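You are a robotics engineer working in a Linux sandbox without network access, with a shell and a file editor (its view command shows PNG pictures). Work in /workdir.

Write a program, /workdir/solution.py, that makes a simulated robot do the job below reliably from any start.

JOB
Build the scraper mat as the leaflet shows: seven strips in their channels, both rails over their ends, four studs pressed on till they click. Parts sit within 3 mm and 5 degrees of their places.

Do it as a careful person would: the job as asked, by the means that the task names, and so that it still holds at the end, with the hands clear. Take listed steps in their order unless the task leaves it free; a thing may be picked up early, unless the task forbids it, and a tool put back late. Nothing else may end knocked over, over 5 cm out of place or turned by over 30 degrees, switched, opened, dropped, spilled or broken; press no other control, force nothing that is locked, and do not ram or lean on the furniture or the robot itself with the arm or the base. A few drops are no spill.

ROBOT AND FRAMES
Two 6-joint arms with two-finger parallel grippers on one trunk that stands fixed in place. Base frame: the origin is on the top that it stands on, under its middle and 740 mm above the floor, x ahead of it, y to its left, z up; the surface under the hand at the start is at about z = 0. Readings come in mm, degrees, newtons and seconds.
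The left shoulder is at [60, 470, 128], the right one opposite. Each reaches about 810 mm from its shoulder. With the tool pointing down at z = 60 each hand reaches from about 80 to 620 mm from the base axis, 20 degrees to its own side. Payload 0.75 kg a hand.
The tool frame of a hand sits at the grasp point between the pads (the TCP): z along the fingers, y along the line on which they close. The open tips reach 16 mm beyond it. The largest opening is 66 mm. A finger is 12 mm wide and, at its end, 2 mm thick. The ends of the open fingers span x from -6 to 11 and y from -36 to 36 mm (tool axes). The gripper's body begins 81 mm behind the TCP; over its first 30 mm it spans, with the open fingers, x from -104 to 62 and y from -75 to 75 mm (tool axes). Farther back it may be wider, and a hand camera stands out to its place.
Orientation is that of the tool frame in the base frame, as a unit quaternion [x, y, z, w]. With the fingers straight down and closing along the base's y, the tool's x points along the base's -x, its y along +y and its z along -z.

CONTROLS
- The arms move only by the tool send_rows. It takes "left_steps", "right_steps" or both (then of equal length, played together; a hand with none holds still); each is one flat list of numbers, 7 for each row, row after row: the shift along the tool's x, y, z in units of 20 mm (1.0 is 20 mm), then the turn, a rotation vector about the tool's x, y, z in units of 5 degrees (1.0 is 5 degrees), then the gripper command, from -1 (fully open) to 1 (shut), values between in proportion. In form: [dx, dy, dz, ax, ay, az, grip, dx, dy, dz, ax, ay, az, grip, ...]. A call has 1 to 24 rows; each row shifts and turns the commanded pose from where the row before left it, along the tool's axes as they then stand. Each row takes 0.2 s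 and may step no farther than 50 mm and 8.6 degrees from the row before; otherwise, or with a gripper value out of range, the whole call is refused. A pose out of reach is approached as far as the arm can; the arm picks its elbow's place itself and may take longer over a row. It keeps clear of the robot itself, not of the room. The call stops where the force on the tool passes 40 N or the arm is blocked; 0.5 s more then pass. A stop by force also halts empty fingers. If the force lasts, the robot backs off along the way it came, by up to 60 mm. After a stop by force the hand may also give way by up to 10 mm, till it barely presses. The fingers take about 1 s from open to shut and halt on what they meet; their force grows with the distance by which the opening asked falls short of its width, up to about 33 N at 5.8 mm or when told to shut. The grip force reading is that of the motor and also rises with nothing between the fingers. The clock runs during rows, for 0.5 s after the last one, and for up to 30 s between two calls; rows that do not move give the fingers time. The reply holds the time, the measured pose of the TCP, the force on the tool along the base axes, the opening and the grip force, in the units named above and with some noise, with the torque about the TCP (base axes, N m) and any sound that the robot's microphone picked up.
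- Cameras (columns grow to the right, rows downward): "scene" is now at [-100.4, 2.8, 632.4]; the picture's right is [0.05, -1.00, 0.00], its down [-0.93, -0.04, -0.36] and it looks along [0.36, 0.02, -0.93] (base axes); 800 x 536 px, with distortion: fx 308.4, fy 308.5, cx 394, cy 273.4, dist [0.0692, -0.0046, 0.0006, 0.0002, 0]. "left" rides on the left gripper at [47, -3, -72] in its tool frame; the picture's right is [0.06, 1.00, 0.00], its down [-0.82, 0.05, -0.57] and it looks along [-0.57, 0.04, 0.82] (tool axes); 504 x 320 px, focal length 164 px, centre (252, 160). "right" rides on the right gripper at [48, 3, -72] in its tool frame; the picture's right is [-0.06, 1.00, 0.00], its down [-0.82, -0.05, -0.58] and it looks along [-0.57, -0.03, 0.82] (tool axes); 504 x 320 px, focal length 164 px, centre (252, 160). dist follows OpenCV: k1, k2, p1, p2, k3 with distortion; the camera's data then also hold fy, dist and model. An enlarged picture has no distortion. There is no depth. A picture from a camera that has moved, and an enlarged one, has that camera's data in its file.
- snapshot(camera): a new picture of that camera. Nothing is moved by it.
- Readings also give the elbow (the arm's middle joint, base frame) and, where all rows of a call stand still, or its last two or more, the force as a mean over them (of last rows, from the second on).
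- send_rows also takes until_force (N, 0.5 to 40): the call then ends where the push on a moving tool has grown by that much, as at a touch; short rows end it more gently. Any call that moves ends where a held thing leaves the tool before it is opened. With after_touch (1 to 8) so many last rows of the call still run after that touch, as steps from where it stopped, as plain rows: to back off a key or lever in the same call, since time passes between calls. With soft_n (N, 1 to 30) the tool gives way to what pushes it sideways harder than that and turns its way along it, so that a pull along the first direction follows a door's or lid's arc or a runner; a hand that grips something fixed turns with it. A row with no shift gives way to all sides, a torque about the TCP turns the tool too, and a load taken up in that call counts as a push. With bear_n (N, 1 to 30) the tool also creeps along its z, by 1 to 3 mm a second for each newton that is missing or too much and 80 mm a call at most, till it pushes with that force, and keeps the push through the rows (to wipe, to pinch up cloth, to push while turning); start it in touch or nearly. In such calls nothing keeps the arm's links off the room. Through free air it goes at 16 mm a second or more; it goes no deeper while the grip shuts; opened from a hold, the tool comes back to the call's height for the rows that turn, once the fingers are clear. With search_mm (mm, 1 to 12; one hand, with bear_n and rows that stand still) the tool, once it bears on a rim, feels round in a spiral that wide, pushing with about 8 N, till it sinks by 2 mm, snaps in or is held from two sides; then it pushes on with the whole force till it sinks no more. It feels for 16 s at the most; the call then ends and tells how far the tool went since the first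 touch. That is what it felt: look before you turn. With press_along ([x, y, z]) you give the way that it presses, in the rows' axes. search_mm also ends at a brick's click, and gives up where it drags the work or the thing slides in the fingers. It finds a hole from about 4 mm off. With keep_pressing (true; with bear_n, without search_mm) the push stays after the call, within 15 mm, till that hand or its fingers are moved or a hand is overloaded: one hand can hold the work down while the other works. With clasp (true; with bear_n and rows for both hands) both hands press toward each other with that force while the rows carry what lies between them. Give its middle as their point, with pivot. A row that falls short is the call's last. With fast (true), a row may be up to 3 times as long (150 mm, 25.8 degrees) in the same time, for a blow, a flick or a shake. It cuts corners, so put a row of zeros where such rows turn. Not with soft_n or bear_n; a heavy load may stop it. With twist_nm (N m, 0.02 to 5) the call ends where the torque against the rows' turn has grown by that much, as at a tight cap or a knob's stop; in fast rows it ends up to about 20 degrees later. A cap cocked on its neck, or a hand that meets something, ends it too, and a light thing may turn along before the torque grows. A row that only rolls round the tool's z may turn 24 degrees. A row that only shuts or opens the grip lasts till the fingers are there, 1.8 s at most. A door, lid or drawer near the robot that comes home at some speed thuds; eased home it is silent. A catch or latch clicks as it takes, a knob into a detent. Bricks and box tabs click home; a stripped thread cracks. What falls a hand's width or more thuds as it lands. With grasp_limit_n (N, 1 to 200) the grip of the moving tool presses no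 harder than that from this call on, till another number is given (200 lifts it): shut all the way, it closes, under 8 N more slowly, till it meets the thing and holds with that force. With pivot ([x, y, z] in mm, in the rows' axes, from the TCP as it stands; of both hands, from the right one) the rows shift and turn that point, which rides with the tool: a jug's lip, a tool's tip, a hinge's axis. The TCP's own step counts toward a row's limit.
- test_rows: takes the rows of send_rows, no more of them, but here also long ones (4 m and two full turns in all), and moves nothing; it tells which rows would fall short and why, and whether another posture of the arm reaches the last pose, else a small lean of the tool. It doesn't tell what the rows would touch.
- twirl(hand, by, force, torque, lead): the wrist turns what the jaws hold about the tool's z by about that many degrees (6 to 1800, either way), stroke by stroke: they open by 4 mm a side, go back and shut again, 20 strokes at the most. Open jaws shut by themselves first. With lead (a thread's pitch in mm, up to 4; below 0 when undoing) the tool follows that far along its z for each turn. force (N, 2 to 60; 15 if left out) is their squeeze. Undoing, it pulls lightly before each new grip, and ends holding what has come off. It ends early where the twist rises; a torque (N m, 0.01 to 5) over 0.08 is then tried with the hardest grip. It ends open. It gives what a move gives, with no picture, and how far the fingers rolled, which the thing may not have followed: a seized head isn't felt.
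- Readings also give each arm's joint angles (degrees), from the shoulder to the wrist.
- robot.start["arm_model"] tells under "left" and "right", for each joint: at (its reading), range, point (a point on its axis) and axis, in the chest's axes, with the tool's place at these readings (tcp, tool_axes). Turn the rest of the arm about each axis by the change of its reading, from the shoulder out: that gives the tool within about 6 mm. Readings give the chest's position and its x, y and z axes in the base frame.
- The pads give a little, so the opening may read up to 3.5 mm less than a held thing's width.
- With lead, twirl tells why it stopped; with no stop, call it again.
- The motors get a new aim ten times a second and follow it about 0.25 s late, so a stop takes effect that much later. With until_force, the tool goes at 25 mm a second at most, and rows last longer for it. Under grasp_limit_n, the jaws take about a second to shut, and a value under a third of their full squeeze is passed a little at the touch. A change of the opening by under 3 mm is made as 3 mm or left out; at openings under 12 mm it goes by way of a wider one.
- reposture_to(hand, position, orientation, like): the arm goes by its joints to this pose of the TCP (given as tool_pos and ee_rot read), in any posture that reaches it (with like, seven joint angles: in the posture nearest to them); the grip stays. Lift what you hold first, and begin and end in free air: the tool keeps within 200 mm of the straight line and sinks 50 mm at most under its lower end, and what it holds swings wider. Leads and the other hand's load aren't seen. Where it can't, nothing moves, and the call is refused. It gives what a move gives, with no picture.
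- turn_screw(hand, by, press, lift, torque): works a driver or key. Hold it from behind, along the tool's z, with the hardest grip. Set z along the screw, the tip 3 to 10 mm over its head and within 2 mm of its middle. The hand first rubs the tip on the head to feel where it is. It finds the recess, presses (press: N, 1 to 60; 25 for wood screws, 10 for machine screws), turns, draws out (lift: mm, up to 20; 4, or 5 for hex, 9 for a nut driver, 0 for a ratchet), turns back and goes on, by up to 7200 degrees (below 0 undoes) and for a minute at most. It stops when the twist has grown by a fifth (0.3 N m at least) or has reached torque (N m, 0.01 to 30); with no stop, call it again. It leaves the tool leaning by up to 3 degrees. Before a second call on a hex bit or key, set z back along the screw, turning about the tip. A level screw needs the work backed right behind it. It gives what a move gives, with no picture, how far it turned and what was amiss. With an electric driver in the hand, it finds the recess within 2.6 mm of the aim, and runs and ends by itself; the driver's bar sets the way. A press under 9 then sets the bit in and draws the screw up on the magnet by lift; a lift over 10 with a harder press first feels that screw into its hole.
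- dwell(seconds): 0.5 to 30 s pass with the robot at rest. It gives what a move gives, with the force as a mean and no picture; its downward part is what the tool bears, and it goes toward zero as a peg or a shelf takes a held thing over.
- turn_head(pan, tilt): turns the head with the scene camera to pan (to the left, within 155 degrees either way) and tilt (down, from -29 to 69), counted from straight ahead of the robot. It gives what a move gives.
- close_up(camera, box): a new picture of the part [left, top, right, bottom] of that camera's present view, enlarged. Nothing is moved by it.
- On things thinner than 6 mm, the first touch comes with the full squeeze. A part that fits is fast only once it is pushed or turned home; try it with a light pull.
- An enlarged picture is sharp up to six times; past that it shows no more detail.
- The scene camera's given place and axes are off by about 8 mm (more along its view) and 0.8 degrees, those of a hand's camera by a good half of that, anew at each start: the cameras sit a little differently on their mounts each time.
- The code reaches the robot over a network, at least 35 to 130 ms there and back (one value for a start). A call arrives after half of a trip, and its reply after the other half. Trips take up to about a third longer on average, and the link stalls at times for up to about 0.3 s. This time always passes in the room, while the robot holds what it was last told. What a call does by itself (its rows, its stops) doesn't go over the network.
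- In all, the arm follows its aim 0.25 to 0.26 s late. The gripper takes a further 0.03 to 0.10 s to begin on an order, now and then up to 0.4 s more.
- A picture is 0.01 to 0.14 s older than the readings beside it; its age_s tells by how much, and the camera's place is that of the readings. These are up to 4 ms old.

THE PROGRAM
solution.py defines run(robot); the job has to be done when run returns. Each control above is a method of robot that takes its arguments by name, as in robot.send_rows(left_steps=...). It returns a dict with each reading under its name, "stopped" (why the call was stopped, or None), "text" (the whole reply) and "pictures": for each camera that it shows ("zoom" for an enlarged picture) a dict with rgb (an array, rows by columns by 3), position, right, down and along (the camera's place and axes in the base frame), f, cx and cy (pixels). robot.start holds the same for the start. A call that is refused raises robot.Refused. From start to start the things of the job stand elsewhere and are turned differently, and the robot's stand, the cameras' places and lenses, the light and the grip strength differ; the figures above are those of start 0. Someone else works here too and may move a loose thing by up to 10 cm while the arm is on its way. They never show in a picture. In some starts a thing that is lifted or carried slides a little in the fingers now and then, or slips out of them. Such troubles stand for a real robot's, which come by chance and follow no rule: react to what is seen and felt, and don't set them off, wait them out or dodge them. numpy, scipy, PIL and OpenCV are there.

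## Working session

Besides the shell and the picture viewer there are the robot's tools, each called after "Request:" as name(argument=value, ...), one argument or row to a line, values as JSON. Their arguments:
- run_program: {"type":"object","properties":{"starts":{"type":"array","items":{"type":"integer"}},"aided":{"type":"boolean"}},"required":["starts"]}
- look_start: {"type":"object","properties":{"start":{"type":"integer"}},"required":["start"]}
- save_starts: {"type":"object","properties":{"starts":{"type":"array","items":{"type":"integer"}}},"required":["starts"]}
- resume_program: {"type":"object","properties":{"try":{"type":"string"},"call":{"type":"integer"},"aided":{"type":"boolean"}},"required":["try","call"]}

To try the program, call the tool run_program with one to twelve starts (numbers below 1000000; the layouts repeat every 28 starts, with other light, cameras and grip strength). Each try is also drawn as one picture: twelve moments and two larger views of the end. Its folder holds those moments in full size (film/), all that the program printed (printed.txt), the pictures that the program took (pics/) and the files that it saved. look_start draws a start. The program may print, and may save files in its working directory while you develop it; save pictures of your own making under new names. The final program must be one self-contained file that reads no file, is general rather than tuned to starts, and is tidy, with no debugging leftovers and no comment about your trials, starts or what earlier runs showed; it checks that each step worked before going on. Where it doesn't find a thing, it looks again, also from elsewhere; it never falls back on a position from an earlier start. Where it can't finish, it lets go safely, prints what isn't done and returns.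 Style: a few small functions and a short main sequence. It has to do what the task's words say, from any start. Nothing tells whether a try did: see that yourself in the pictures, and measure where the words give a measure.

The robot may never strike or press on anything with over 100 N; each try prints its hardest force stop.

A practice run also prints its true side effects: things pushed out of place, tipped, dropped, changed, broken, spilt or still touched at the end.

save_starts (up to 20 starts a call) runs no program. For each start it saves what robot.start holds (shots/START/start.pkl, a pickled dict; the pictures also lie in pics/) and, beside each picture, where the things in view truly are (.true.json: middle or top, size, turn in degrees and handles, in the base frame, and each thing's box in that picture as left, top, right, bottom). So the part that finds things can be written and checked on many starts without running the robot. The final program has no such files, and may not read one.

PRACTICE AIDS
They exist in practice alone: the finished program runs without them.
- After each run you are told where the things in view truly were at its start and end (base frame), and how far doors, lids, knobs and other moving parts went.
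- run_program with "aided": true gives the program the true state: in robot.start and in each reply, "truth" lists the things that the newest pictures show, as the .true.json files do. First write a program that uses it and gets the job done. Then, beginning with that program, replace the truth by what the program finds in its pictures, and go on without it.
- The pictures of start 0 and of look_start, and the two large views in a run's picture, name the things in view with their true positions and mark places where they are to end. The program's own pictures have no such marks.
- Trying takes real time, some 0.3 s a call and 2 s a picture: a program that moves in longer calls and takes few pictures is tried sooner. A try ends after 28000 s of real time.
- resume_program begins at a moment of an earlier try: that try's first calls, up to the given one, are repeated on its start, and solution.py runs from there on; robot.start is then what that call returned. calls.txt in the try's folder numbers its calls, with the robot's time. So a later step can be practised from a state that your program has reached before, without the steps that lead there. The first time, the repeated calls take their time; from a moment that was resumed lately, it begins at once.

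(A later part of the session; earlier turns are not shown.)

View /tmp/m.png

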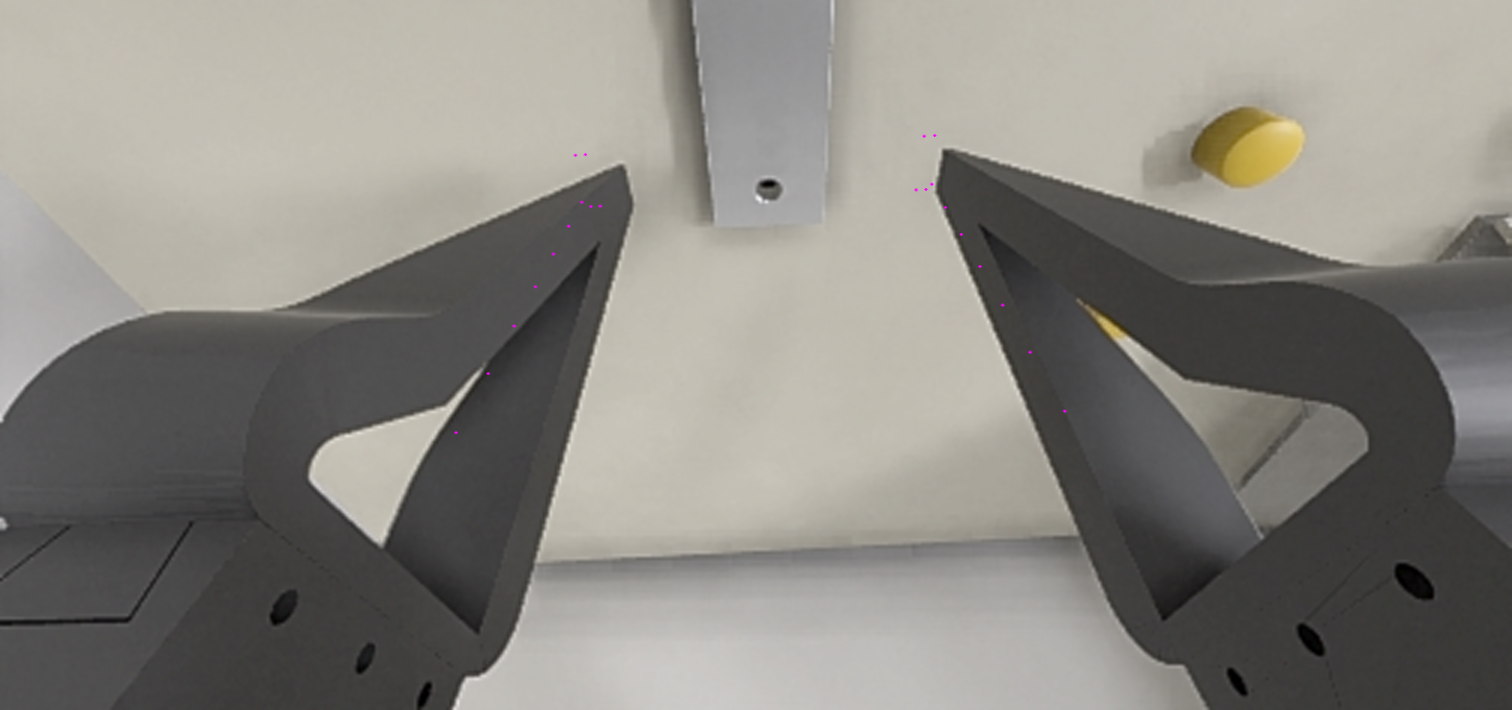

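```bash
cd /workdir && ls -la . src dev && cat src/a_geom.py
```

```text
.:
total 44
drwxr-xr-x  8 agent agent 4096 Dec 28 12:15 .
drwxr-xr-x 22 root  root  4096 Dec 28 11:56 ..
drwxr-xr-x  2 agent agent 4096 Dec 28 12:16 dev
drwxr-xr-x  2 agent agent 4096 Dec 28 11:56 pics
drwxr-xr-x 11 agent agent 4096 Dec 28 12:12 runs
drwxr-xr-x 30 agent agent 4096 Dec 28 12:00 shots
-rw-r--r--  1 agent agent 4108 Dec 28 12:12 solution.py
drwxr-xr-x  2 agent agent 4096 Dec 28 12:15 src
drwxr-xr-x  3 agent agent 4096 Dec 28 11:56 start0

dev:
total 56
drwxr-xr-x 2 agent agent 4096 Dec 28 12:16 .
drwxr-xr-x 8 agent agent 4096 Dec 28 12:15 ..
-rw-r--r-- 1 agent agent 1592 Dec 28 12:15 dbg.py
-rw-r--r-- 1 agent agent 1171 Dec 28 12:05 e1.py
-rw-r--r-- 1 agent agent 1410 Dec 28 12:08 e2.py
-rw-r--r-- 1 agent agent 1645 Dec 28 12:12 e3.py
-rw-r--r-- 1 agent agent 2463 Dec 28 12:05 kin.py
-rw-r--r-- 1 agent agent 1643 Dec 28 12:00 layouts.py
-rw-r--r-- 1 agent agent  658 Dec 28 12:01 mont.py
-rw-r--r-- 1 agent agent 1209 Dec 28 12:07 plot.py
-rw-r--r-- 1 agent agent 1073 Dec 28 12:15 t1.py
-rw-r--r-- 1 agent agent 1375 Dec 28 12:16 t2.py
-rw-r--r-- 1 agent agent 1800 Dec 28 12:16 t3.py
-rw-r--r-- 1 agent agent 3312 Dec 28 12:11 vis.py

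src:
total 20
drwxr-xr-x 2 agent agent  4096 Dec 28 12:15 .
drwxr-xr-x 8 agent agent  4096 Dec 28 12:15 ..
-rw-r--r-- 1 agent agent 10235 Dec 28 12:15 a_geom.py
"""Builds the scraper mat: seven strips, two rails, four press studs.

Lengths are in mm and angles in degrees; poses are 4 x 4 matrices. The arms' own readings are
only rough, so every grasp and every fit is guided by outlines of the parts seen in the pictures.
"""
from dataclasses import dataclass

import cv2
import numpy as np
from scipy import ndimage
from scipy.spatial.transform import Rotation

inv, norm = np.linalg.inv, np.linalg.norm


# ---------------------------------------------------------------- poses

def pose(x=0.0, y=0.0, z=0.0, rx=0.0, ry=0.0, rz=0.0):
    """The pose with this place and rotation vector."""
    T = np.eye(4)
    T[:3, :3] = Rotation.from_rotvec([rx, ry, rz], degrees=True).as_matrix()
    T[:3, 3] = x, y, z
    return T


def six(T):
    """Place and rotation vector of a pose."""
    return np.r_[T[:3, 3], Rotation.from_matrix(T[:3, :3]).as_rotvec(degrees=True)]


def frame(axes, place):
    T = pose(*place)
    T[:3, :3] = Rotation.from_matrix(np.transpose(axes)).as_matrix()
    return T


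def apply(T, points):
    return np.asarray(points) @ T[:3, :3].T + T[:3, 3]


def heading(T):
    return np.degrees(np.arctan2(T[1, 0], T[0, 0]))


DOWN = np.diag([-1.0, 1.0, -1.0, 1.0])


# ---------------------------------------------------------------- shapes

DARK, LIGHT, METAL = range(3)       # how the inside of an outline differs from the outside


def edge(a, b, top, foot, look, step=4.0):
    """Outline points from a to b, the inside on their left: x, y, top, foot, normal, look."""
    a, b = np.array(a, float), np.array(b, float)
    n = max(1, int(norm(b - a) / step))
    dx, dy = (b - a) / norm(b - a)
    return np.c_[np.linspace(a, b, 2 * n + 1)[1::2], np.tile([top, foot, dy, -dx, look], (n, 1))]


def rectangle(x0, x1, y0, y1, top, foot, look, step=4.0):
    """Its sides along x, and more densely its ends."""
    return np.vstack([edge((x0 + 1, y0), (x1 - 1, y0), top, foot, look, step),
                      edge((x1 - 1, y1), (x0 + 1, y1), top, foot, look, step),
                      edge((x1, y0 + 2), (x1, y1 - 2), top, foot, look, step / 2),
                      edge((x0, y1 - 2), (x0, y0 + 2), top, foot, look, step / 2)])


def circle(x, y, radius, top, foot, look, n=32):
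    a = np.linspace(0, 2 * np.pi, n, endpoint=False)
    c, s = np.cos(a), np.sin(a)
    return np.c_[x + radius * c, y + radius * s, np.tile([top, foot], (n, 1)), c, s, np.full(n, look)]


def block(x, y, z0, z1):
    """A solid as the half-spaces n . p <= d that bound it."""
    return np.c_[np.vstack([np.eye(3), -np.eye(3)]), [x, y, z1, x, y, -z0]]


def finger_solids(gap):
    return [np.array([[0, -s, 0, 2.5 - gap / 2], [0, 0, 1, 19], [1, 0, 0.3, 14], [-1, 0, 0.3, 14],
                      [0, s, 0.75, gap / 2 + 18], [0, 0, -1, 200]]) for s in (1, -1)]


BED_TOP, CHANNEL_FLOOR, PITCH, PIN_X, PIN_Y, PIN_TOP = 12.0, 6.0, 36.0, 109.0, 138.0, 27.0
STRIPS = ("green", "red", "brush", "grey")
SOLIDS = {"bed": [block(125, 150, 0, BED_TOP)], "rail": [block(150, 16, 0, 8)],
          "stud": [block(9, 9, 0, 12)],
          **{kind: [block(115, 12, 0, 6), block(90, 11, 6, 22)] for kind in STRIPS}}


def outline(kind, metal=METAL):
    """The edges by which a thing is known; its long axis is x, its underside z = 0."""
    if kind == "bed":
        rims = [rectangle(-115.7, 115.7, PITCH * k - 12.6, PITCH * k + 12.6, 11.7, 11.7, LIGHT, 8)
                for k in range(-3, 4)]
        return np.vstack([rectangle(-124.9, 124.9, -149.9, 149.9, 11.6, 0.4, DARK, 4),
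                          np.vstack(rims) * [1, 1, 1, 1, -1, -1, 1]])
    if kind == "rail":
        return rectangle(-150, 150, -16, 16, 8, 8, metal)
    if kind == "stud":
        return circle(0, 0, 9.9, 11.4, 0.3, DARK)
    tabs = rectangle(-115, 115, -12, 12, 6, 6, metal, 4)
    width = 10.2 if kind == "brush" else 10.8
    return np.vstack([rectangle(-89.8, 89.8, -width, width, 21.6, 6.2, DARK), tabs[abs(tabs[:, 0]) > 92]])


@dataclass(eq=False)
class Thing:
    kind: str
    pose: np.ndarray
    fitted: bool = False

    def solids(self):
        return [(self.pose, planes) for planes in SOLIDS[self.kind]]

    def edges(self, eye):
        """Points, outward normals and looks of the outline as it shows from that eye."""
        rows = outline(self.kind, LIGHT if self.fitted else METAL)
        facing = ((apply(inv(self.pose), eye)[:2] - rows[:, :2]) * rows[:, 4:6]).sum(1) > 0
        points = np.c_[rows[:, :2], np.where(facing, rows[:, 3], rows[:, 2])]
        normals = np.c_[rows[:, 4:6], np.zeros(len(rows))] @ self.pose[:3, :3].T
        return np.c_[apply(self.pose, points), np.cross(self.pose[:3, 2], normals), rows[:, 6]]


def hidden(eye, points, solids):
    """Which points lie behind one of the solids."""
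    covered = np.zeros(len(points), bool)
    for T, planes in solids:
        start = apply(inv(T), eye)
        rays = apply(inv(T), points) - start
        rate = rays @ planes[:, :3].T + 1e-9
        cross = (planes[:, 3] - 0.5 - planes[:, :3] @ start) / rate
        enter = np.where(rate < 0, cross, 0).max(1)
        leave = np.where(rate > 0, cross, 1).min(1)
        covered |= enter < np.minimum(leave, 1 - 0.5 / norm(rays, axis=1))
    return covered


# ---------------------------------------------------------------- pictures

class View:
    """One undistorted picture, with the pose of its camera."""

    def __init__(self, picture, camera_pose=None, solids=()):
        self.rgb = picture["rgb"].astype(np.float32)
        self.f, self.centre = picture["f"], np.array([picture["cx"] - 0.5, picture["cy"] - 0.5])
        self.given = frame([picture[k] for k in ("right", "down", "along")], picture["position"])
        self.pose = self.given if camera_pose is None else camera_pose
        self.solids = list(solids)      # what is in the way: the fingers
        red, green, blue = np.log(self.rgb + 8).transpose(2, 0, 1)
        self.looks = [-blue, 0.8 * (red + green + blue), 3 * (blue - (red + green) / 2)]

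    def project(self, points):
        c = apply(inv(self.pose), points)
        return self.centre + self.f * c[..., :2] / np.maximum(c[..., 2:], 1e-3)

    def shows(self, points, margin=4):
        uv = self.project(points)
        return ((uv > margin) & (uv < np.array(self.rgb.shape[1::-1]) - 1 - margin)).all(-1)

    def sample(self, image, uv):
        uv = uv.astype(np.float32)
        return cv2.remap(image, uv[..., 0], uv[..., 1], cv2.INTER_LINEAR, borderMode=cv2.BORDER_REPLICATE)

    def edges(self, things, others=()):
        """The edges of the things that nothing hides in this picture."""
        eye = self.pose[:3, 3]
        rows = np.vstack([thing.edges(eye) for thing in things])
        rows = rows[self.shows(rows[:, :3])]
        solids = self.solids + [s for thing in {*things, *others} for s in thing.solids()]
        return rows[~hidden(eye, rows[:, :3], solids)]


def probe(view, edges, pivot, reach):
    """Searches across each edge. Gives how far a move about the pivot shifts it in the picture,
    and for each shift (half pixels from -reach to reach) the nearest step in the picture."""
    points = edges[:, :3]
    uv = view.project(points)
    along = view.project(points + 0.01 * edges[:, 3:6]) - uv
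    along /= norm(along, axis=1, keepdims=True)
    outward = along[:, ::-1] * [-1, 1]
    rates = np.stack([((view.project(apply(pivot @ pose(*step) @ inv(pivot), points)) - uv) * outward).sum(1)
                      for step in 0.01 * np.eye(6)], 1) / 0.01
    shifts = np.arange(-reach, reach + 0.1, 0.5)
    profile = np.zeros((len(uv), len(shifts)), np.float32)
    for look, image in enumerate(view.looks):
        pick = edges[:, 6] == look
        for t in (-2.4, -1.2, 0, 1.2, 2.4) if pick.any() else ():
            line = (uv + t * along)[pick, None] + shifts[:, None] * outward[pick, None]
            profile[pick] += view.sample(image, line) / 5
    slope = -2 * ndimage.gaussian_filter1d(profile, 1.6, order=1, mode="nearest")
    before, after = np.roll(slope, 1, 1), np.roll(slope, -1, 1)
    peak = (slope > 0.035) & (slope > before) & (slope >= after)
    peak &= slope > 0.45 * ndimage.maximum_filter1d(slope, 17)
    peak[:, [0, -1]] = False
    place = shifts + 0.25 * (after - before) / np.maximum(2 * slope - before - after, 1e-6)
    row, column = ndimage.distance_transform_edt(~peak, sampling=[1e3, 1], return_indices=True)[1]
    return rates, np.where(row == np.arange(len(uv))[:, None], place[row, column], 1e3)


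def align(sightings, pivot, spread, tries=1):
    """Moves edges till they match their pictures.

    sightings are pairs of a view and its edges; spread is how far they may be off, along and
    about the pivot's axes. Gives the move, the share of edges that match, and how sure it is.
    """
    sightings = [(view, edges) for view, edges in sightings if len(edges)]
    stiffness = np.diag(1 / np.square(spread))
    if not sightings:
        return np.eye(4), 0.0, stiffness
    total = np.zeros(6)
    for reach, widths, count in ((40, (10, 7, 5, 4, 3, 2, 2), tries), (8, (2.5, 2, 1.5), 1), (5, (1.5, 1.2, 1.2), 1)):
        move = pivot @ pose(*total) @ inv(pivot)
        found = [probe(view, np.c_[apply(move, e[:, :3]), e[:, 3:6] @ move[:3, :3].T, e[:, 6]],
                       pivot @ pose(*total), reach) for view, e in sightings]
        rates, nearest = (np.vstack(parts) for parts in zip(*found))
        steps = np.random.default_rng(0).normal(size=(count, 6)) * spread
        steps[0] = 0
        for width in widths:
            shift = steps @ rates.T
            miss = nearest[np.arange(len(rates)), np.clip(np.round(2 * (shift + reach)), 0, 4 * reach).astype(int)] - shift
            weight = 1 / (1 + (miss / width) ** 2) ** 2
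            firm = (weight[:, None] * rates.T) @ rates / (4 * width ** 2) + stiffness
            pull = (weight * miss) @ rates / (4 * width ** 2) - (total + steps) @ stiffness
            steps += np.linalg.solve(firm, pull[..., None])[..., 0]
        best = np.argmax(np.sqrt(weight).sum(1) - 0.5 * np.square((total + steps) / spread).sum(1))
        total = six(pose(*total) @ pose(*steps[best]))
    return pivot @ pose(*total) @ inv(pivot), float((abs(miss[0]) < 1.5).mean()), firm[0]
```

```bash
cd /workdir && cat dev/kin.py dev/e3.py dev/dbg.py dev/t1.py dev/t2.py dev/t3.py
```

```text
import numpy as np, pickle, time
from scipy.spatial.transform import Rotation as Rot
J=[0,1,3,4,5,6]
def pose(p=(0,0,0),R=np.eye(3)):
    T=np.eye(4);T[:3,:3]=R;T[:3,3]=p;return T
def rotv(v): return Rot.from_rotvec(v,degrees=True).as_matrix()
DOWN=np.diag([-1.,1,-1])
class Arm:
    def __init__(s,robot,hand,start=None):
        st=start or robot.start
        s.robot,s.hand=robot,hand
        m=st['arm_model'][hand]
        s.at=np.array(m['at'])[J]; s.pt=np.array(m['point'])[J]+[0,0,128]; ax=np.array(m['axis'])[J]; s.ax=ax/np.linalg.norm(ax,axis=1)[:,None]
        s.T0=pose(np.array(m['tcp'])+[0,0,128],Rot.from_matrix(np.array(m['tool_axes']).T).as_matrix())
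        s.r=st; s.cmd=s.read(); s.grip=-1
    def read(s): return pose(s.r[s.hand+'_tool_pos'],Rot.from_quat(s.r[s.hand+'_ee_rot']).as_matrix())
    def q(s): return np.array(s.r[s.hand+'_joint angles'])[J]
    def fk(s,q,jac=False):
        T=np.eye(4);A=[];P=[]
        for i in range(6):
            A.append(T[:3,:3]@s.ax[i]);P.append(T[:3,:3]@s.pt[i]+T[:3,3])
            R=rotv(s.ax[i]*(q[i]-s.at[i])); T=T@pose(s.pt[i]-R@s.pt[i],R)
        T=T@s.T0
        if not jac: return T
        A=np.array(A);return T,np.vstack([np.cross(A,T[:3,3]-np.array(P)).T*np.pi/180,A.T])
    def ik(s,T,q=None):
        q=s.q() if q is None else np.array(q,float)
        for _ in range(60):
            F,Jm=s.fk(q,True)
            e=np.r_[T[:3,3]-F[:3,3],Rot.from_matrix(T[:3,:3]@F[:3,:3].T).as_rotvec(degrees=True)]
            if abs(e).max()<1e-3:break
            d=np.linalg.solve(Jm,e); q=q+d*min(1,15/abs(d).max())
        return q
    def rep(s,T):
        s.r=s.robot.reposture_to(hand=s.hand,position=[float(v) for v in T[:3,3]],orientation=[float(v) for v in Rot.from_matrix(T[:3,:3]).as_quat()]); s.cmd=T.copy(); return s.r
    def send(s,Ts,**k):
        rows=[]
        for T in Ts:
            D=np.linalg.inv(s.cmd)@T; rows+=list(D[:3,3]/20)+list(Rot.from_matrix(D[:3,:3]).as_rotvec(degrees=True)/5)+[s.grip]; s.cmd=T.copy()
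        s.r=s.robot.send_rows(**{s.hand+'_steps':[float(v) for v in rows]},**k); return s.r
    def go(s,T,step=30,rs=7,**k):
        v=Rot.from_matrix(T[:3,:3]@s.cmd[:3,:3].T).as_rotvec(degrees=True);d=T[:3,3]-s.cmd[:3,3]
        n=max(1,int(np.ceil(max(np.linalg.norm(d)/step,np.linalg.norm(v)/rs))))
        Ts=[pose(s.cmd[:3,3]+d*i/n,rotv(v*i/n)@s.cmd[:3,:3]) for i in range(1,n+1)]
        for i in range(0,n,24): s.send(Ts[i:i+24],**k)
        return s.r
def run(robot):
    L,R=Arm(robot,'left'),Arm(robot,'right')
    D={'start':{k:v for k,v in robot.start.items() if k!='pictures'},'hand':[]}
    def strip(r): return {k:v for k,v in r.items() if k not in('text','truth')}
    L.rep(pose([300,470,300],DOWN)); R.rep(pose([300,-470,300],DOWN))
    robot.turn_head(pan=0,tilt=60)
    r=robot.snapshot(camera='scene');p=r['pictures']['scene'];D['scene']=p;D['truth']=r.get('truth')
    def zoomat(P,mag):
        d=np.array(P)-p['position']; z=d@p['along']
        u,v=p['cx']+p['f']*(d@p['right'])/z, p['cy']+p['f']*(d@p['down'])/z
        H,W=p['rgb'].shape[:2]; w,h=W/mag/2,H/mag/2
        u=np.clip(u,w,W-w);v=np.clip(v,h,H-h)
        return robot.close_up(camera='scene',box=[int(u-w),int(v-h),int(u+w),int(v+h)])['pictures']['zoom']
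    k=350/p['f']
    D['zooms']=[zoomat([320,50,0],3*k)]+[zoomat([x,y,0],2.8*k) for x,y in((370,450),(420,-380),(120,-200))]
    for A,s in((L,1),(R,-1)):
        def shot(tag):
            r=robot.snapshot(camera=A.hand);D['hand'].append((A.hand,tag,A.cmd.copy(),strip(r)))
        for x,y,z,yaw in [(330,420,120,0),(400,330,80,0),(330,250,80,0),(330,130,80,0),(330,30,80,0),(230,30,80,0),(230,60,80,s*-90),(400,100,80,s*-90),(330,130,160,0),(220,200,80,s*-40),(450,400,80,s*30),(330,500,80,0)]:
            A.go(pose([x,y*s+(30 if y<200 else 0),z+10],rotv([0,0,yaw])@DOWN));shot('pose')
            if (x,y,z)==(330,130,80):
                q=A.ik(A.cmd)
                for sg in(1,-1):
                    A.go(A.fk(q+sg*np.array([2,-4,3,3,3,4])));A.go(A.fk(q));shot('hyst')
        A.go(pose([300,470*s,300],DOWN))
    pickle.dump(D,open('data.pkl','wb'))
import sys,pickle,json,glob,os
import numpy as np,cv2
np.set_printoptions(precision=2,suppress=True,linewidth=200)
def overlay(view,edges,k=1,W=None,gam=.7,text=''):
    im=cv2.resize((255*(view.rgb[:,:,::-1]/255.)**gam).astype(np.uint8),None,fx=k,fy=k,interpolation=cv2.INTER_CUBIC)
    P=edges[:,:3] if W is None else edges[:,:3]@W[:3,:3].T+W[:3,3]
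    for (u,v),l in zip(view.project(P),edges[:,6]):
        if abs(u)<3000 and abs(v)<3000: cv2.circle(im,(int(((u+.5)*k-.5)*16),int(((v+.5)*k-.5)*16)),9 if k==1 else 14,[(255,0,255),(0,255,255),(255,80,0)][int(l)],-1,cv2.LINE_AA,4)
    cv2.putText(im,text,(5,im.shape[0]-8),0,.5,(0,255,0));return im
def sheet(ims,cols,out='/tmp/m.png'):
    h=max(i.shape[0] for i in ims);w=max(i.shape[1] for i in ims)
    ims=[cv2.copyMakeBorder(i,0,h-i.shape[0],0,w-i.shape[1],0) for i in ims]
    while len(ims)%cols: ims.append(np.zeros_like(ims[0]))
    cv2.imwrite(out,np.vstack([np.hstack(ims[i:i+cols]) for i in range(0,len(ims),cols)]))
KIND={'grey felt strip':'grey','black brush strip':'brush','red felt strip':'red','green felt strip':'green','locking rail':'rail','yellow press stud':'stud','rubber mat bed':'bed'}
def truth_list(s):
    th={}
    for c in ['scene','left','right']:
        for t in json.load(open(f'/workdir/shots/{s%28}/pics/000_{c}.true.json'))['things']: th[(t['name'],tuple(t['centre']))]=t
    out=[(KIND[t['name']],t['centre'][0],t['centre'][1],t['yaw']+(0 if 'rail' in t['name'] else 90)) for t in th.values() if t['name'] in KIND]
    if not any(o[0]=='bed' for o in out): out.append(('bed',345,0,0))
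    return out
import sys;sys.path[:0]=['/workdir/dev','/workdir/src']
from dbg import *; from a_geom import *
import time
ims=[];OUT={}
for s in (1,22,9,14):
    D=pickle.load(open(f'runs/008_start{s}/data.pkl','rb'))
    things=[Thing(k,pose(x,y,0,0,0,a)) for k,x,y,a in truth_list(s)]
    bed=[t for t in things if t.kind=='bed'][0]
    V=[View(z) for z in D['zooms']]
    W,q,F=align([(V[0],V[0].edges([bed],things))],bed.pose,np.array([8,8,8,.6,.6,.6]),100)
    cam=inv(W)@V[0].given
    for v in V: v.pose=cam
    print(s,'cam err',six(inv(V[0].given)@cam),q,np.sqrt(np.diag(inv(F))))
    for t in things:
        if t is bed: continue
        W,q,F=align([(v,v.edges([t],things)) for v in V],t.pose,np.array([3,3,.01,.01,.01,1 if t.kind!='stud' else .01]),20)
        if s==1 or q<.7: print('  ',t.kind,six(t.pose)[:2],six(W@t.pose)[:2]-six(t.pose)[:2],round(heading(W),2),round(q,2))
        t.pose=W@t.pose
    if s in(1,14): ims+=[overlay(v,v.edges(things)) for v in V[:2]]
    OUT[s]=[(t.kind,t.pose) for t in things]
pickle.dump(OUT,open('/tmp/things.pkl','wb'))
sheet(ims,2)
import sys;sys.path[:0]=['/workdir/dev','/workdir/src']
from dbg import *; from a_geom import *
import kin,time
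TH=pickle.load(open('/tmp/things.pkl','rb'));RES=[];ims=[]
for s in (1,22,9,14):
    D=pickle.load(open(f'runs/008_start{s}/data.pkl','rb'))
    S=pickle.load(open(f'shots/{s}/start.pkl','rb'))
    things=[Thing(k,T) for k,T in TH[s]]
    for n,(h,tag,cmd,r) in enumerate(D['hand']):
        A=kin.Arm(None,h,D['start']);mount=inv(A.read())@View(S['pictures'][h]).given;tool=View(r['pictures'][h]).given@inv(mount)
        v=View(r['pictures'][h],solids=[(tool,p) for p in finger_solids(66)])
        t0=time.time()
        for it,sp in enumerate(([8,8,8,2.5,2.5,2.5],[3,3,3,1,1,1])):
            E=v.edges(things);tl=v.pose@inv(v.given)@tool
            W,q,F=align([(v,E)],tl,np.array(sp),300 if it==0 else 10)
            v.pose=inv(W)@v.pose;tl=v.pose@inv(v.given)@tool;v.solids=[(tl,p) for p in finger_solids(66)]
        dq=A.ik(tl)-A.ik(tool)
        RES.append((s,h,tag,A.ik(tool),A.ik(cmd),tool,tl,q,F,v.given))
        if s in(1,22): print(s,h[0],tag,tool[:3,3].round(),'d',tl[:3,3]-tool[:3,3],six(tl@inv(tool))[3:],'dq',dq,round(q,2),'sd',np.sqrt(np.diag(inv(F)))[[0,1,2,4]])
        if s==9 and n%14 in(0,4,6,8,9,11): ims.append(overlay(v,v.edges(things),text=f'{q:.2f}'))
print(time.time()-t0)
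pickle.dump(RES,open('/tmp/res.pkl','wb'));sheet(ims,3)
import sys;sys.path[:0]=['/workdir/dev','/workdir/src']
from dbg import *; from a_geom import *
import kin
RES=pickle.load(open('/tmp/res.pkl','rb'))
def adj(T): # twist in frame T -> twist at origin frame (mm,deg)
    R=T[:3,:3];p=T[:3,3];S=np.array([[0,-p[2],p[1]],[p[2],0,-p[0]],[-p[1],p[0],0]])*np.pi/180
    return np.block([[R,S@R],[np.zeros((3,3)),R]])
def feats(A,q,tool,mode):
    T,Jm=A.fk(q,True);Rt=np.kron(np.eye(2),tool[:3,:3].T)
    cols=[Rt@Jm,np.eye(6),adj(inv(tool)@pose(300,0,0))];sig=[2,2,2,3,3,3]+[3,3,3,.4,.4,.4]+[5,5,1,.15,.15,.5]
    if mode>=1:
        az=pose(*tool[:3,3],0,0,np.degrees(np.arctan2(tool[1,3]-A.pt[0,1],tool[0,3]-60)))
        cols.append(adj(inv(tool)@az));sig+=[4,4,4,1,1,1]
    if mode>=2:
        cols+=[Rt@Jm*np.radians(q-np.array([40,10,90,0,80,40]))];sig+=[.7]*6
    return np.hstack(cols),np.array(sig)
for mode in (0,1,2):
    errs=[];par=[]
    for s in(1,22,9,14):
        D=pickle.load(open(f'runs/008_start{s}/data.pkl','rb'))
        for h in('left','right'):
            A=kin.Arm(None,h,D['start']);R=[r for r in RES if r[0]==s and r[1]==h]
            X=[feats(A,r[3],r[5],mode) for r in R];sig=X[0][1];Y=[six(inv(r[5])@r[6]) for r in R]
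            Wt=[inv(inv(r[8])+np.diag(np.square([.3,.3,.3,.1,.1,.1]))) for r in R]
            for i in range(len(R)):
                idx=[k for k in range(len(R)) if k!=i and np.sqrt(np.diag(inv(R[k][8])))[5]<.4 and R[k][5][1,3]*np.sign(A.pt[0,1])<390]
                H=np.diag(1/sig**2)+sum(X[k][0].T@Wt[k]@X[k][0] for k in idx);p=np.linalg.solve(H,sum(X[k][0].T@Wt[k]@Y[k] for k in idx))
                if R[i][5][1,3]*np.sign(A.pt[0,1])<390: errs.append(Y[i]-X[i][0]@p)
            par.append(p)
    errs=np.array(errs);print(mode,errs.std(0),abs(errs).max(0))
    if mode<2: print(np.array(par))
```

```bash
cd /workdir && ls runs runs/008_start1 runs/008_start1/pics | head -80; cat dev/layouts.py dev/mont.py; python3 dev/layouts.py
```

```text
runs:
003_start0
004_start9
005_start0
006_start0
007_start0
008_start1
008_start14
008_start22
008_start9

runs/008_start1:
calls.txt
data.pkl
film
film.png
pics
printed.txt
solution.py

runs/008_start1/pics:
000_left.json
000_left.png
000_right.json
000_right.png
000_scene.json
000_scene.png
004_scene.json
004_scene.png
005_zoom.json
005_zoom.png
006_zoom.json
006_zoom.png
007_zoom.json
007_zoom.png
008_zoom.json
008_zoom.png
010_left.json
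010_left.png
012_left.json
012_left.png
015_left.json
015_left.png
017_left.json
017_left.png
020_left.json
020_left.png
024_left.json
024_left.png
026_left.json
026_left.png
028_left.json
028_left.png
031_left.json
031_left.png
033_left.json
033_left.png
036_left.json
036_left.png
038_left.json
038_left.png
040_left.json
040_left.png
043_left.json
043_left.png
046_right.json
046_right.png
049_right.json
049_right.png
051_right.json
051_right.png
053_right.json
053_right.png
057_right.json
057_right.png
060_right.json
060_right.png
062_right.json
062_right.png
064_right.json
import json, numpy as np, cv2, pickle
col={'grey felt strip':(130,130,130),'black brush strip':(0,0,0),'red felt strip':(0,0,220),'green felt strip':(0,150,0),'locking rail':(200,160,100),'yellow press stud':(0,200,230),'rubber mat bed':(60,60,60),'leaflet':(220,220,220)}
tiles=[]
for s in range(28):
    th={}
    for c in ['scene','left','right']:
        for t in json.load(open(f'shots/{s}/pics/000_{c}.true.json'))['things']:
            th[(t['name'],tuple(t['centre']))]=t
    im=np.full((300,450,3),255,np.uint8)
    P=lambda p:(int(225-p[1]*0.3),int(240-p[0]*0.3))
    for t in th.values():
        a=np.radians(t['yaw']);R=np.array([[np.cos(a),-np.sin(a)],[np.sin(a),np.cos(a)]])
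        pts=[P(np.array(t['centre'][:2])+R@np.array([i*t['size'][0]/2,j*t['size'][1]/2])) for i,j in[(1,1),(1,-1),(-1,-1),(-1,1)]]
        cv2.fillPoly(im,[np.array(pts)],col.get(t['name'],(255,0,255)))
    for y in(470,-470): cv2.circle(im,P((60,y)),30,(255,0,0),1)
    cv2.circle(im,P((0,0)),10,(255,0,0),1)
    cv2.putText(im,f'{s} n={len(th)}',(5,15),0,0.5,(0,0,0))
    cv2.rectangle(im,(0,0),(449,299),(0,0,0))
    tiles.append(im)
    st=pickle.load(open(f'shots/{s}/start.pkl','rb'))
    b=([t for t in th.values() if 'bed' in t['name']]+[{'centre':0,'yaw':0}])[0]
    print(s,len(th),b['centre'],b['yaw'],st['left_tool_pos'],st['right_tool_pos'],st['head pan, tilt'],st['pictures']['scene']['position'],st['pictures']['scene']['f'],st['pictures']['left']['f'],st['pictures']['right']['f'],st['chest position'], set(t['name'] for t in th.values())-set(col))
cv2.imwrite('/tmp/lay.png',np.vstack([np.hstack(tiles[i*4:i*4+4]) for i in range(7)]))
import sys
from PIL import Image, ImageDraw
def mont(files,cols,out,scale=1.0,label=True):
    ims=[Image.open(f).convert('RGB') for f in files]
    ims=[im.resize((int(im.width*scale),int(im.height*scale)),Image.LANCZOS) if scale!=1 else im for im in ims]
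    w=max(i.width for i in ims);h=max(i.height for i in ims)
    W=Image.new('RGB',(w*cols,h*((len(ims)+cols-1)//cols)))
    for i,im in enumerate(ims):
        if label: ImageDraw.Draw(im).text((3,3),files[i].split('/')[-1],fill=(255,0,255))
        W.paste(im,((i%cols)*w,(i//cols)*h))
    W.save(out)
if __name__=='__main__':
    mont(sys.argv[3:],int(sys.argv[1]),'/tmp/m.png',float(sys.argv[2]))
0 15 [295.0, 50.0, 14.0] -90.0 [347.6, 68.1, 208.5] [290.9, -202.5, 271.6] [2.7, 68.8] [-100.4    2.8  632.4] 308.4 163.5 163.5 [-0.0, -0.2, 127.9] set()
1 15 [345.0, 0.0, 14.0] -90.0 [290.5, 6.4, 207.9] [270.4, -228.4, 324.8] [3.3, 54.6] [-81.5   4.5 649.6] 341.0 163.5 163.5 [0.0, -0.1, 127.9] set()
2 15 [345.0, 100.0, 14.0] -90.0 [341.7, 92.1, 241.9] [306.3, -178.0, 250.2] [17.9, 60.1] [-91.7  22.  642.3] 395.4 163.5 163.5 [0.1, 0.1, 127.9] set()
3 15 [345.0, 50.0, 14.0] -90.0 [349.4, 58.1, 208.1] [370.2, -194.4, 210.1] [9.5, 59.7] [-88.7  11.9 642.8] 406.9 163.5 163.5 [0.0, -0.2, 127.9] set()
4 15 [345.0, 100.0, 14.0] -90.0 [343.6, 86.9, 229.5] [382.0, -253.1, 210.4] [8.5, 64.8] [-95.3   9.7 636.7] 360.0 163.5 163.5 [-0.2, 0.0, 127.9] set()
5 15 [345.0, 100.0, 14.0] -90.0 [349.9, 57.1, 208.4] [342.9, -239.8, 263.9] [11.8, 63.7] [-94.5  13.7 638. ] 400.1 163.5 163.5 [-0.2, 0.1, 128.1] set()
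6 15 [345.0, 100.0, 14.0] -90.0 [353.5, 25.8, 207.3] [318.9, -271.9, 293.3] [2.4, 57.5] [-85.    3.2 645.7] 377.0 163.5 163.5 [0.1, -0.1, 128.1] set()
7 15 [345.0, 100.0, 14.0] -90.0 [347.5, 69.9, 234.6] [335.0, -250.5, 259.4] [9.0, 53.1] [-80.7  12.5 651.7] 309.2 163.5 163.5 [-0.0, -0.0, 127.9] set()
8 15 [345.0, 100.0, 14.0] -90.0 [344.8, 81.6, 209.2] [298.5, -191.7, 283.1] [6.6, 56.8] [-82.7   9.  643.7] 379.1 163.5 163.5 [0.1, 0.0, 127.9] set()
9 13 0 0 [396.4, 470.4, 258.2] [306.2, -383.4, 263.4] [3.5, 63.9] [-93.5   4.2 637.7] 405.1 163.5 163.5 [0.1, 0.0, 127.9] set()
10 15 [345.0, 100.0, 14.0] -90.0 [344.6, 81.8, 208.3] [357.2, -217.7, 210.6] [9.3, 56.9] [-85.3  12.2 646.4] 353.7 163.5 163.5 [-0.1, 0.1, 127.8] set()
11 15 [345.0, 100.0, 14.0] -90.0 [381.9, 171.3, 209.3] [306.4, -177.1, 249.2] [15.0, 53.5] [-82.8  20.6 651.1] 342.5 163.5 163.5 [-0.1, 0.1, 128.2] set()
12 13 0 0 [396.7, 606.7, 197.2] [397.6, -428.1, 266.8] [8.3, 57.6] [-85.8  10.9 645.6] 323.1 163.5 163.5 [0.1, 0.0, 128.2] set()
13 15 [345.0, 100.0, 14.0] -90.0 [352.4, 39.9, 207.9] [380.6, -311.6, 247.4] [9.7, 59.4] [-88.3  12.2 643.3] 301.7 163.5 163.5 [0.1, 0.1, 128.0] set()
14 15 [345.0, 100.0, 14.0] -90.0 [346.1, 75.8, 232.4] [361.5, -209.7, 209.9] [11.2, 65.9] [-97.4  12.4 635.5] 323.8 163.5 163.5 [-0.0, -0.1, 128.1] set()
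15 15 [345.0, 100.0, 14.0] -90.0 [350.7, 53.4, 208.1] [268.3, -231.8, 325.7] [10.7, 64.1] [-94.8  12.3 637.5] 383.5 163.5 163.5 [-0.2, -0.1, 128.0] set()
16 15 [345.0, 100.0, 14.0] -90.0 [343.8, 85.1, 208.6] [351.5, -227.5, 253.3] [16.9, 61.0] [-92.5  20.5 641.2] 334.0 163.5 163.5 [-0.0, 0.2, 128.1] set()
17 15 [345.0, 100.0, 14.0] -90.0 [340.7, 97.4, 209.3] [398.9, -252.7, 210.0] [3.8, 61.1] [-89.7   4.6 641.1] 303.3 163.5 163.5 [0.1, 0.0, 128.0] set()
18 15 [345.0, 100.0, 14.0] -90.0 [348.6, 62.3, 208.5] [303.7, -182.7, 288.9] [11.0, 62.7] [-93.   13.  639.2] 306.4 163.5 163.5 [-0.1, 0.0, 127.9] set()
19 15 [345.0, 0.0, 14.0] -90.0 [290.0, -1.3, 207.8] [277.5, -387.8, 254.5] [-3.7, 57.6] [-85.2  -4.9 645.6] 355.2 163.5 163.5 [-0.1, 0.0, 127.9] set()
20 15 [295.0, 100.0, 14.0] -90.0 [349.5, 57.8, 208.5] [300.5, -188.8, 298.3] [2.6, 65.3] [-95.3   3.  636.2] 327.0 163.5 163.5 [0.0, -0.1, 128.0] set()
21 15 [345.0, 50.0, 14.0] -90.0 [349.0, 65.0, 241.8] [423.8, -275.6, 210.1] [-0.6, 62.5] [-90.2  -0.7 637. ] 304.8 163.5 163.5 [-0.1, -0.0, 128.0] set()
22 15 [345.0, 50.0, 14.0] -90.0 [340.3, 97.7, 208.4] [314.1, -164.6, 233.4] [3.7, 62.4] [-91.5   4.3 639.5] 385.5 163.5 163.5 [-0.2, 0.0, 128.1] set()
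23 15 [345.0, 100.0, 14.0] -90.0 [347.5, 67.0, 208.9] [371.6, -191.8, 210.6] [6.4, 58.1] [-86.2   8.2 644.9] 309.4 163.5 163.5 [0.2, -0.0, 127.9] set()
24 15 [345.0, 100.0, 14.0] -90.0 [283.7, 62.3, 266.9] [358.0, -216.3, 210.3] [14.1, 60.0] [-90.2  17.6 642.6] 382.7 163.5 163.5 [0.0, 0.1, 128.0] set()
25 15 [345.0, 0.0, 14.0] -90.0 [290.1, -9.8, 208.2] [301.7, -289.7, 270.1] [8.4, 52.9] [-80.3  11.7 652. ] 376.9 163.5 163.5 [0.1, 0.1, 128.0] set()
26 14 [345.0, 0.0, 14.0] -90.0 [396.6, 471.0, 257.3] [327.2, -314.9, 262.3] [7.2, 63.2] [-92.9   8.5 638.6] 311.5 163.5 163.5 [0.1, 0.0, 128.1] set()
27 13 0 0 [395.9, 470.3, 204.1] [280.7, -433.0, 310.3] [1.3, 60.5] [-88.8   1.6 641.9] 294.4 163.5 163.5 [0.1, -0.1, 127.9] set()
```

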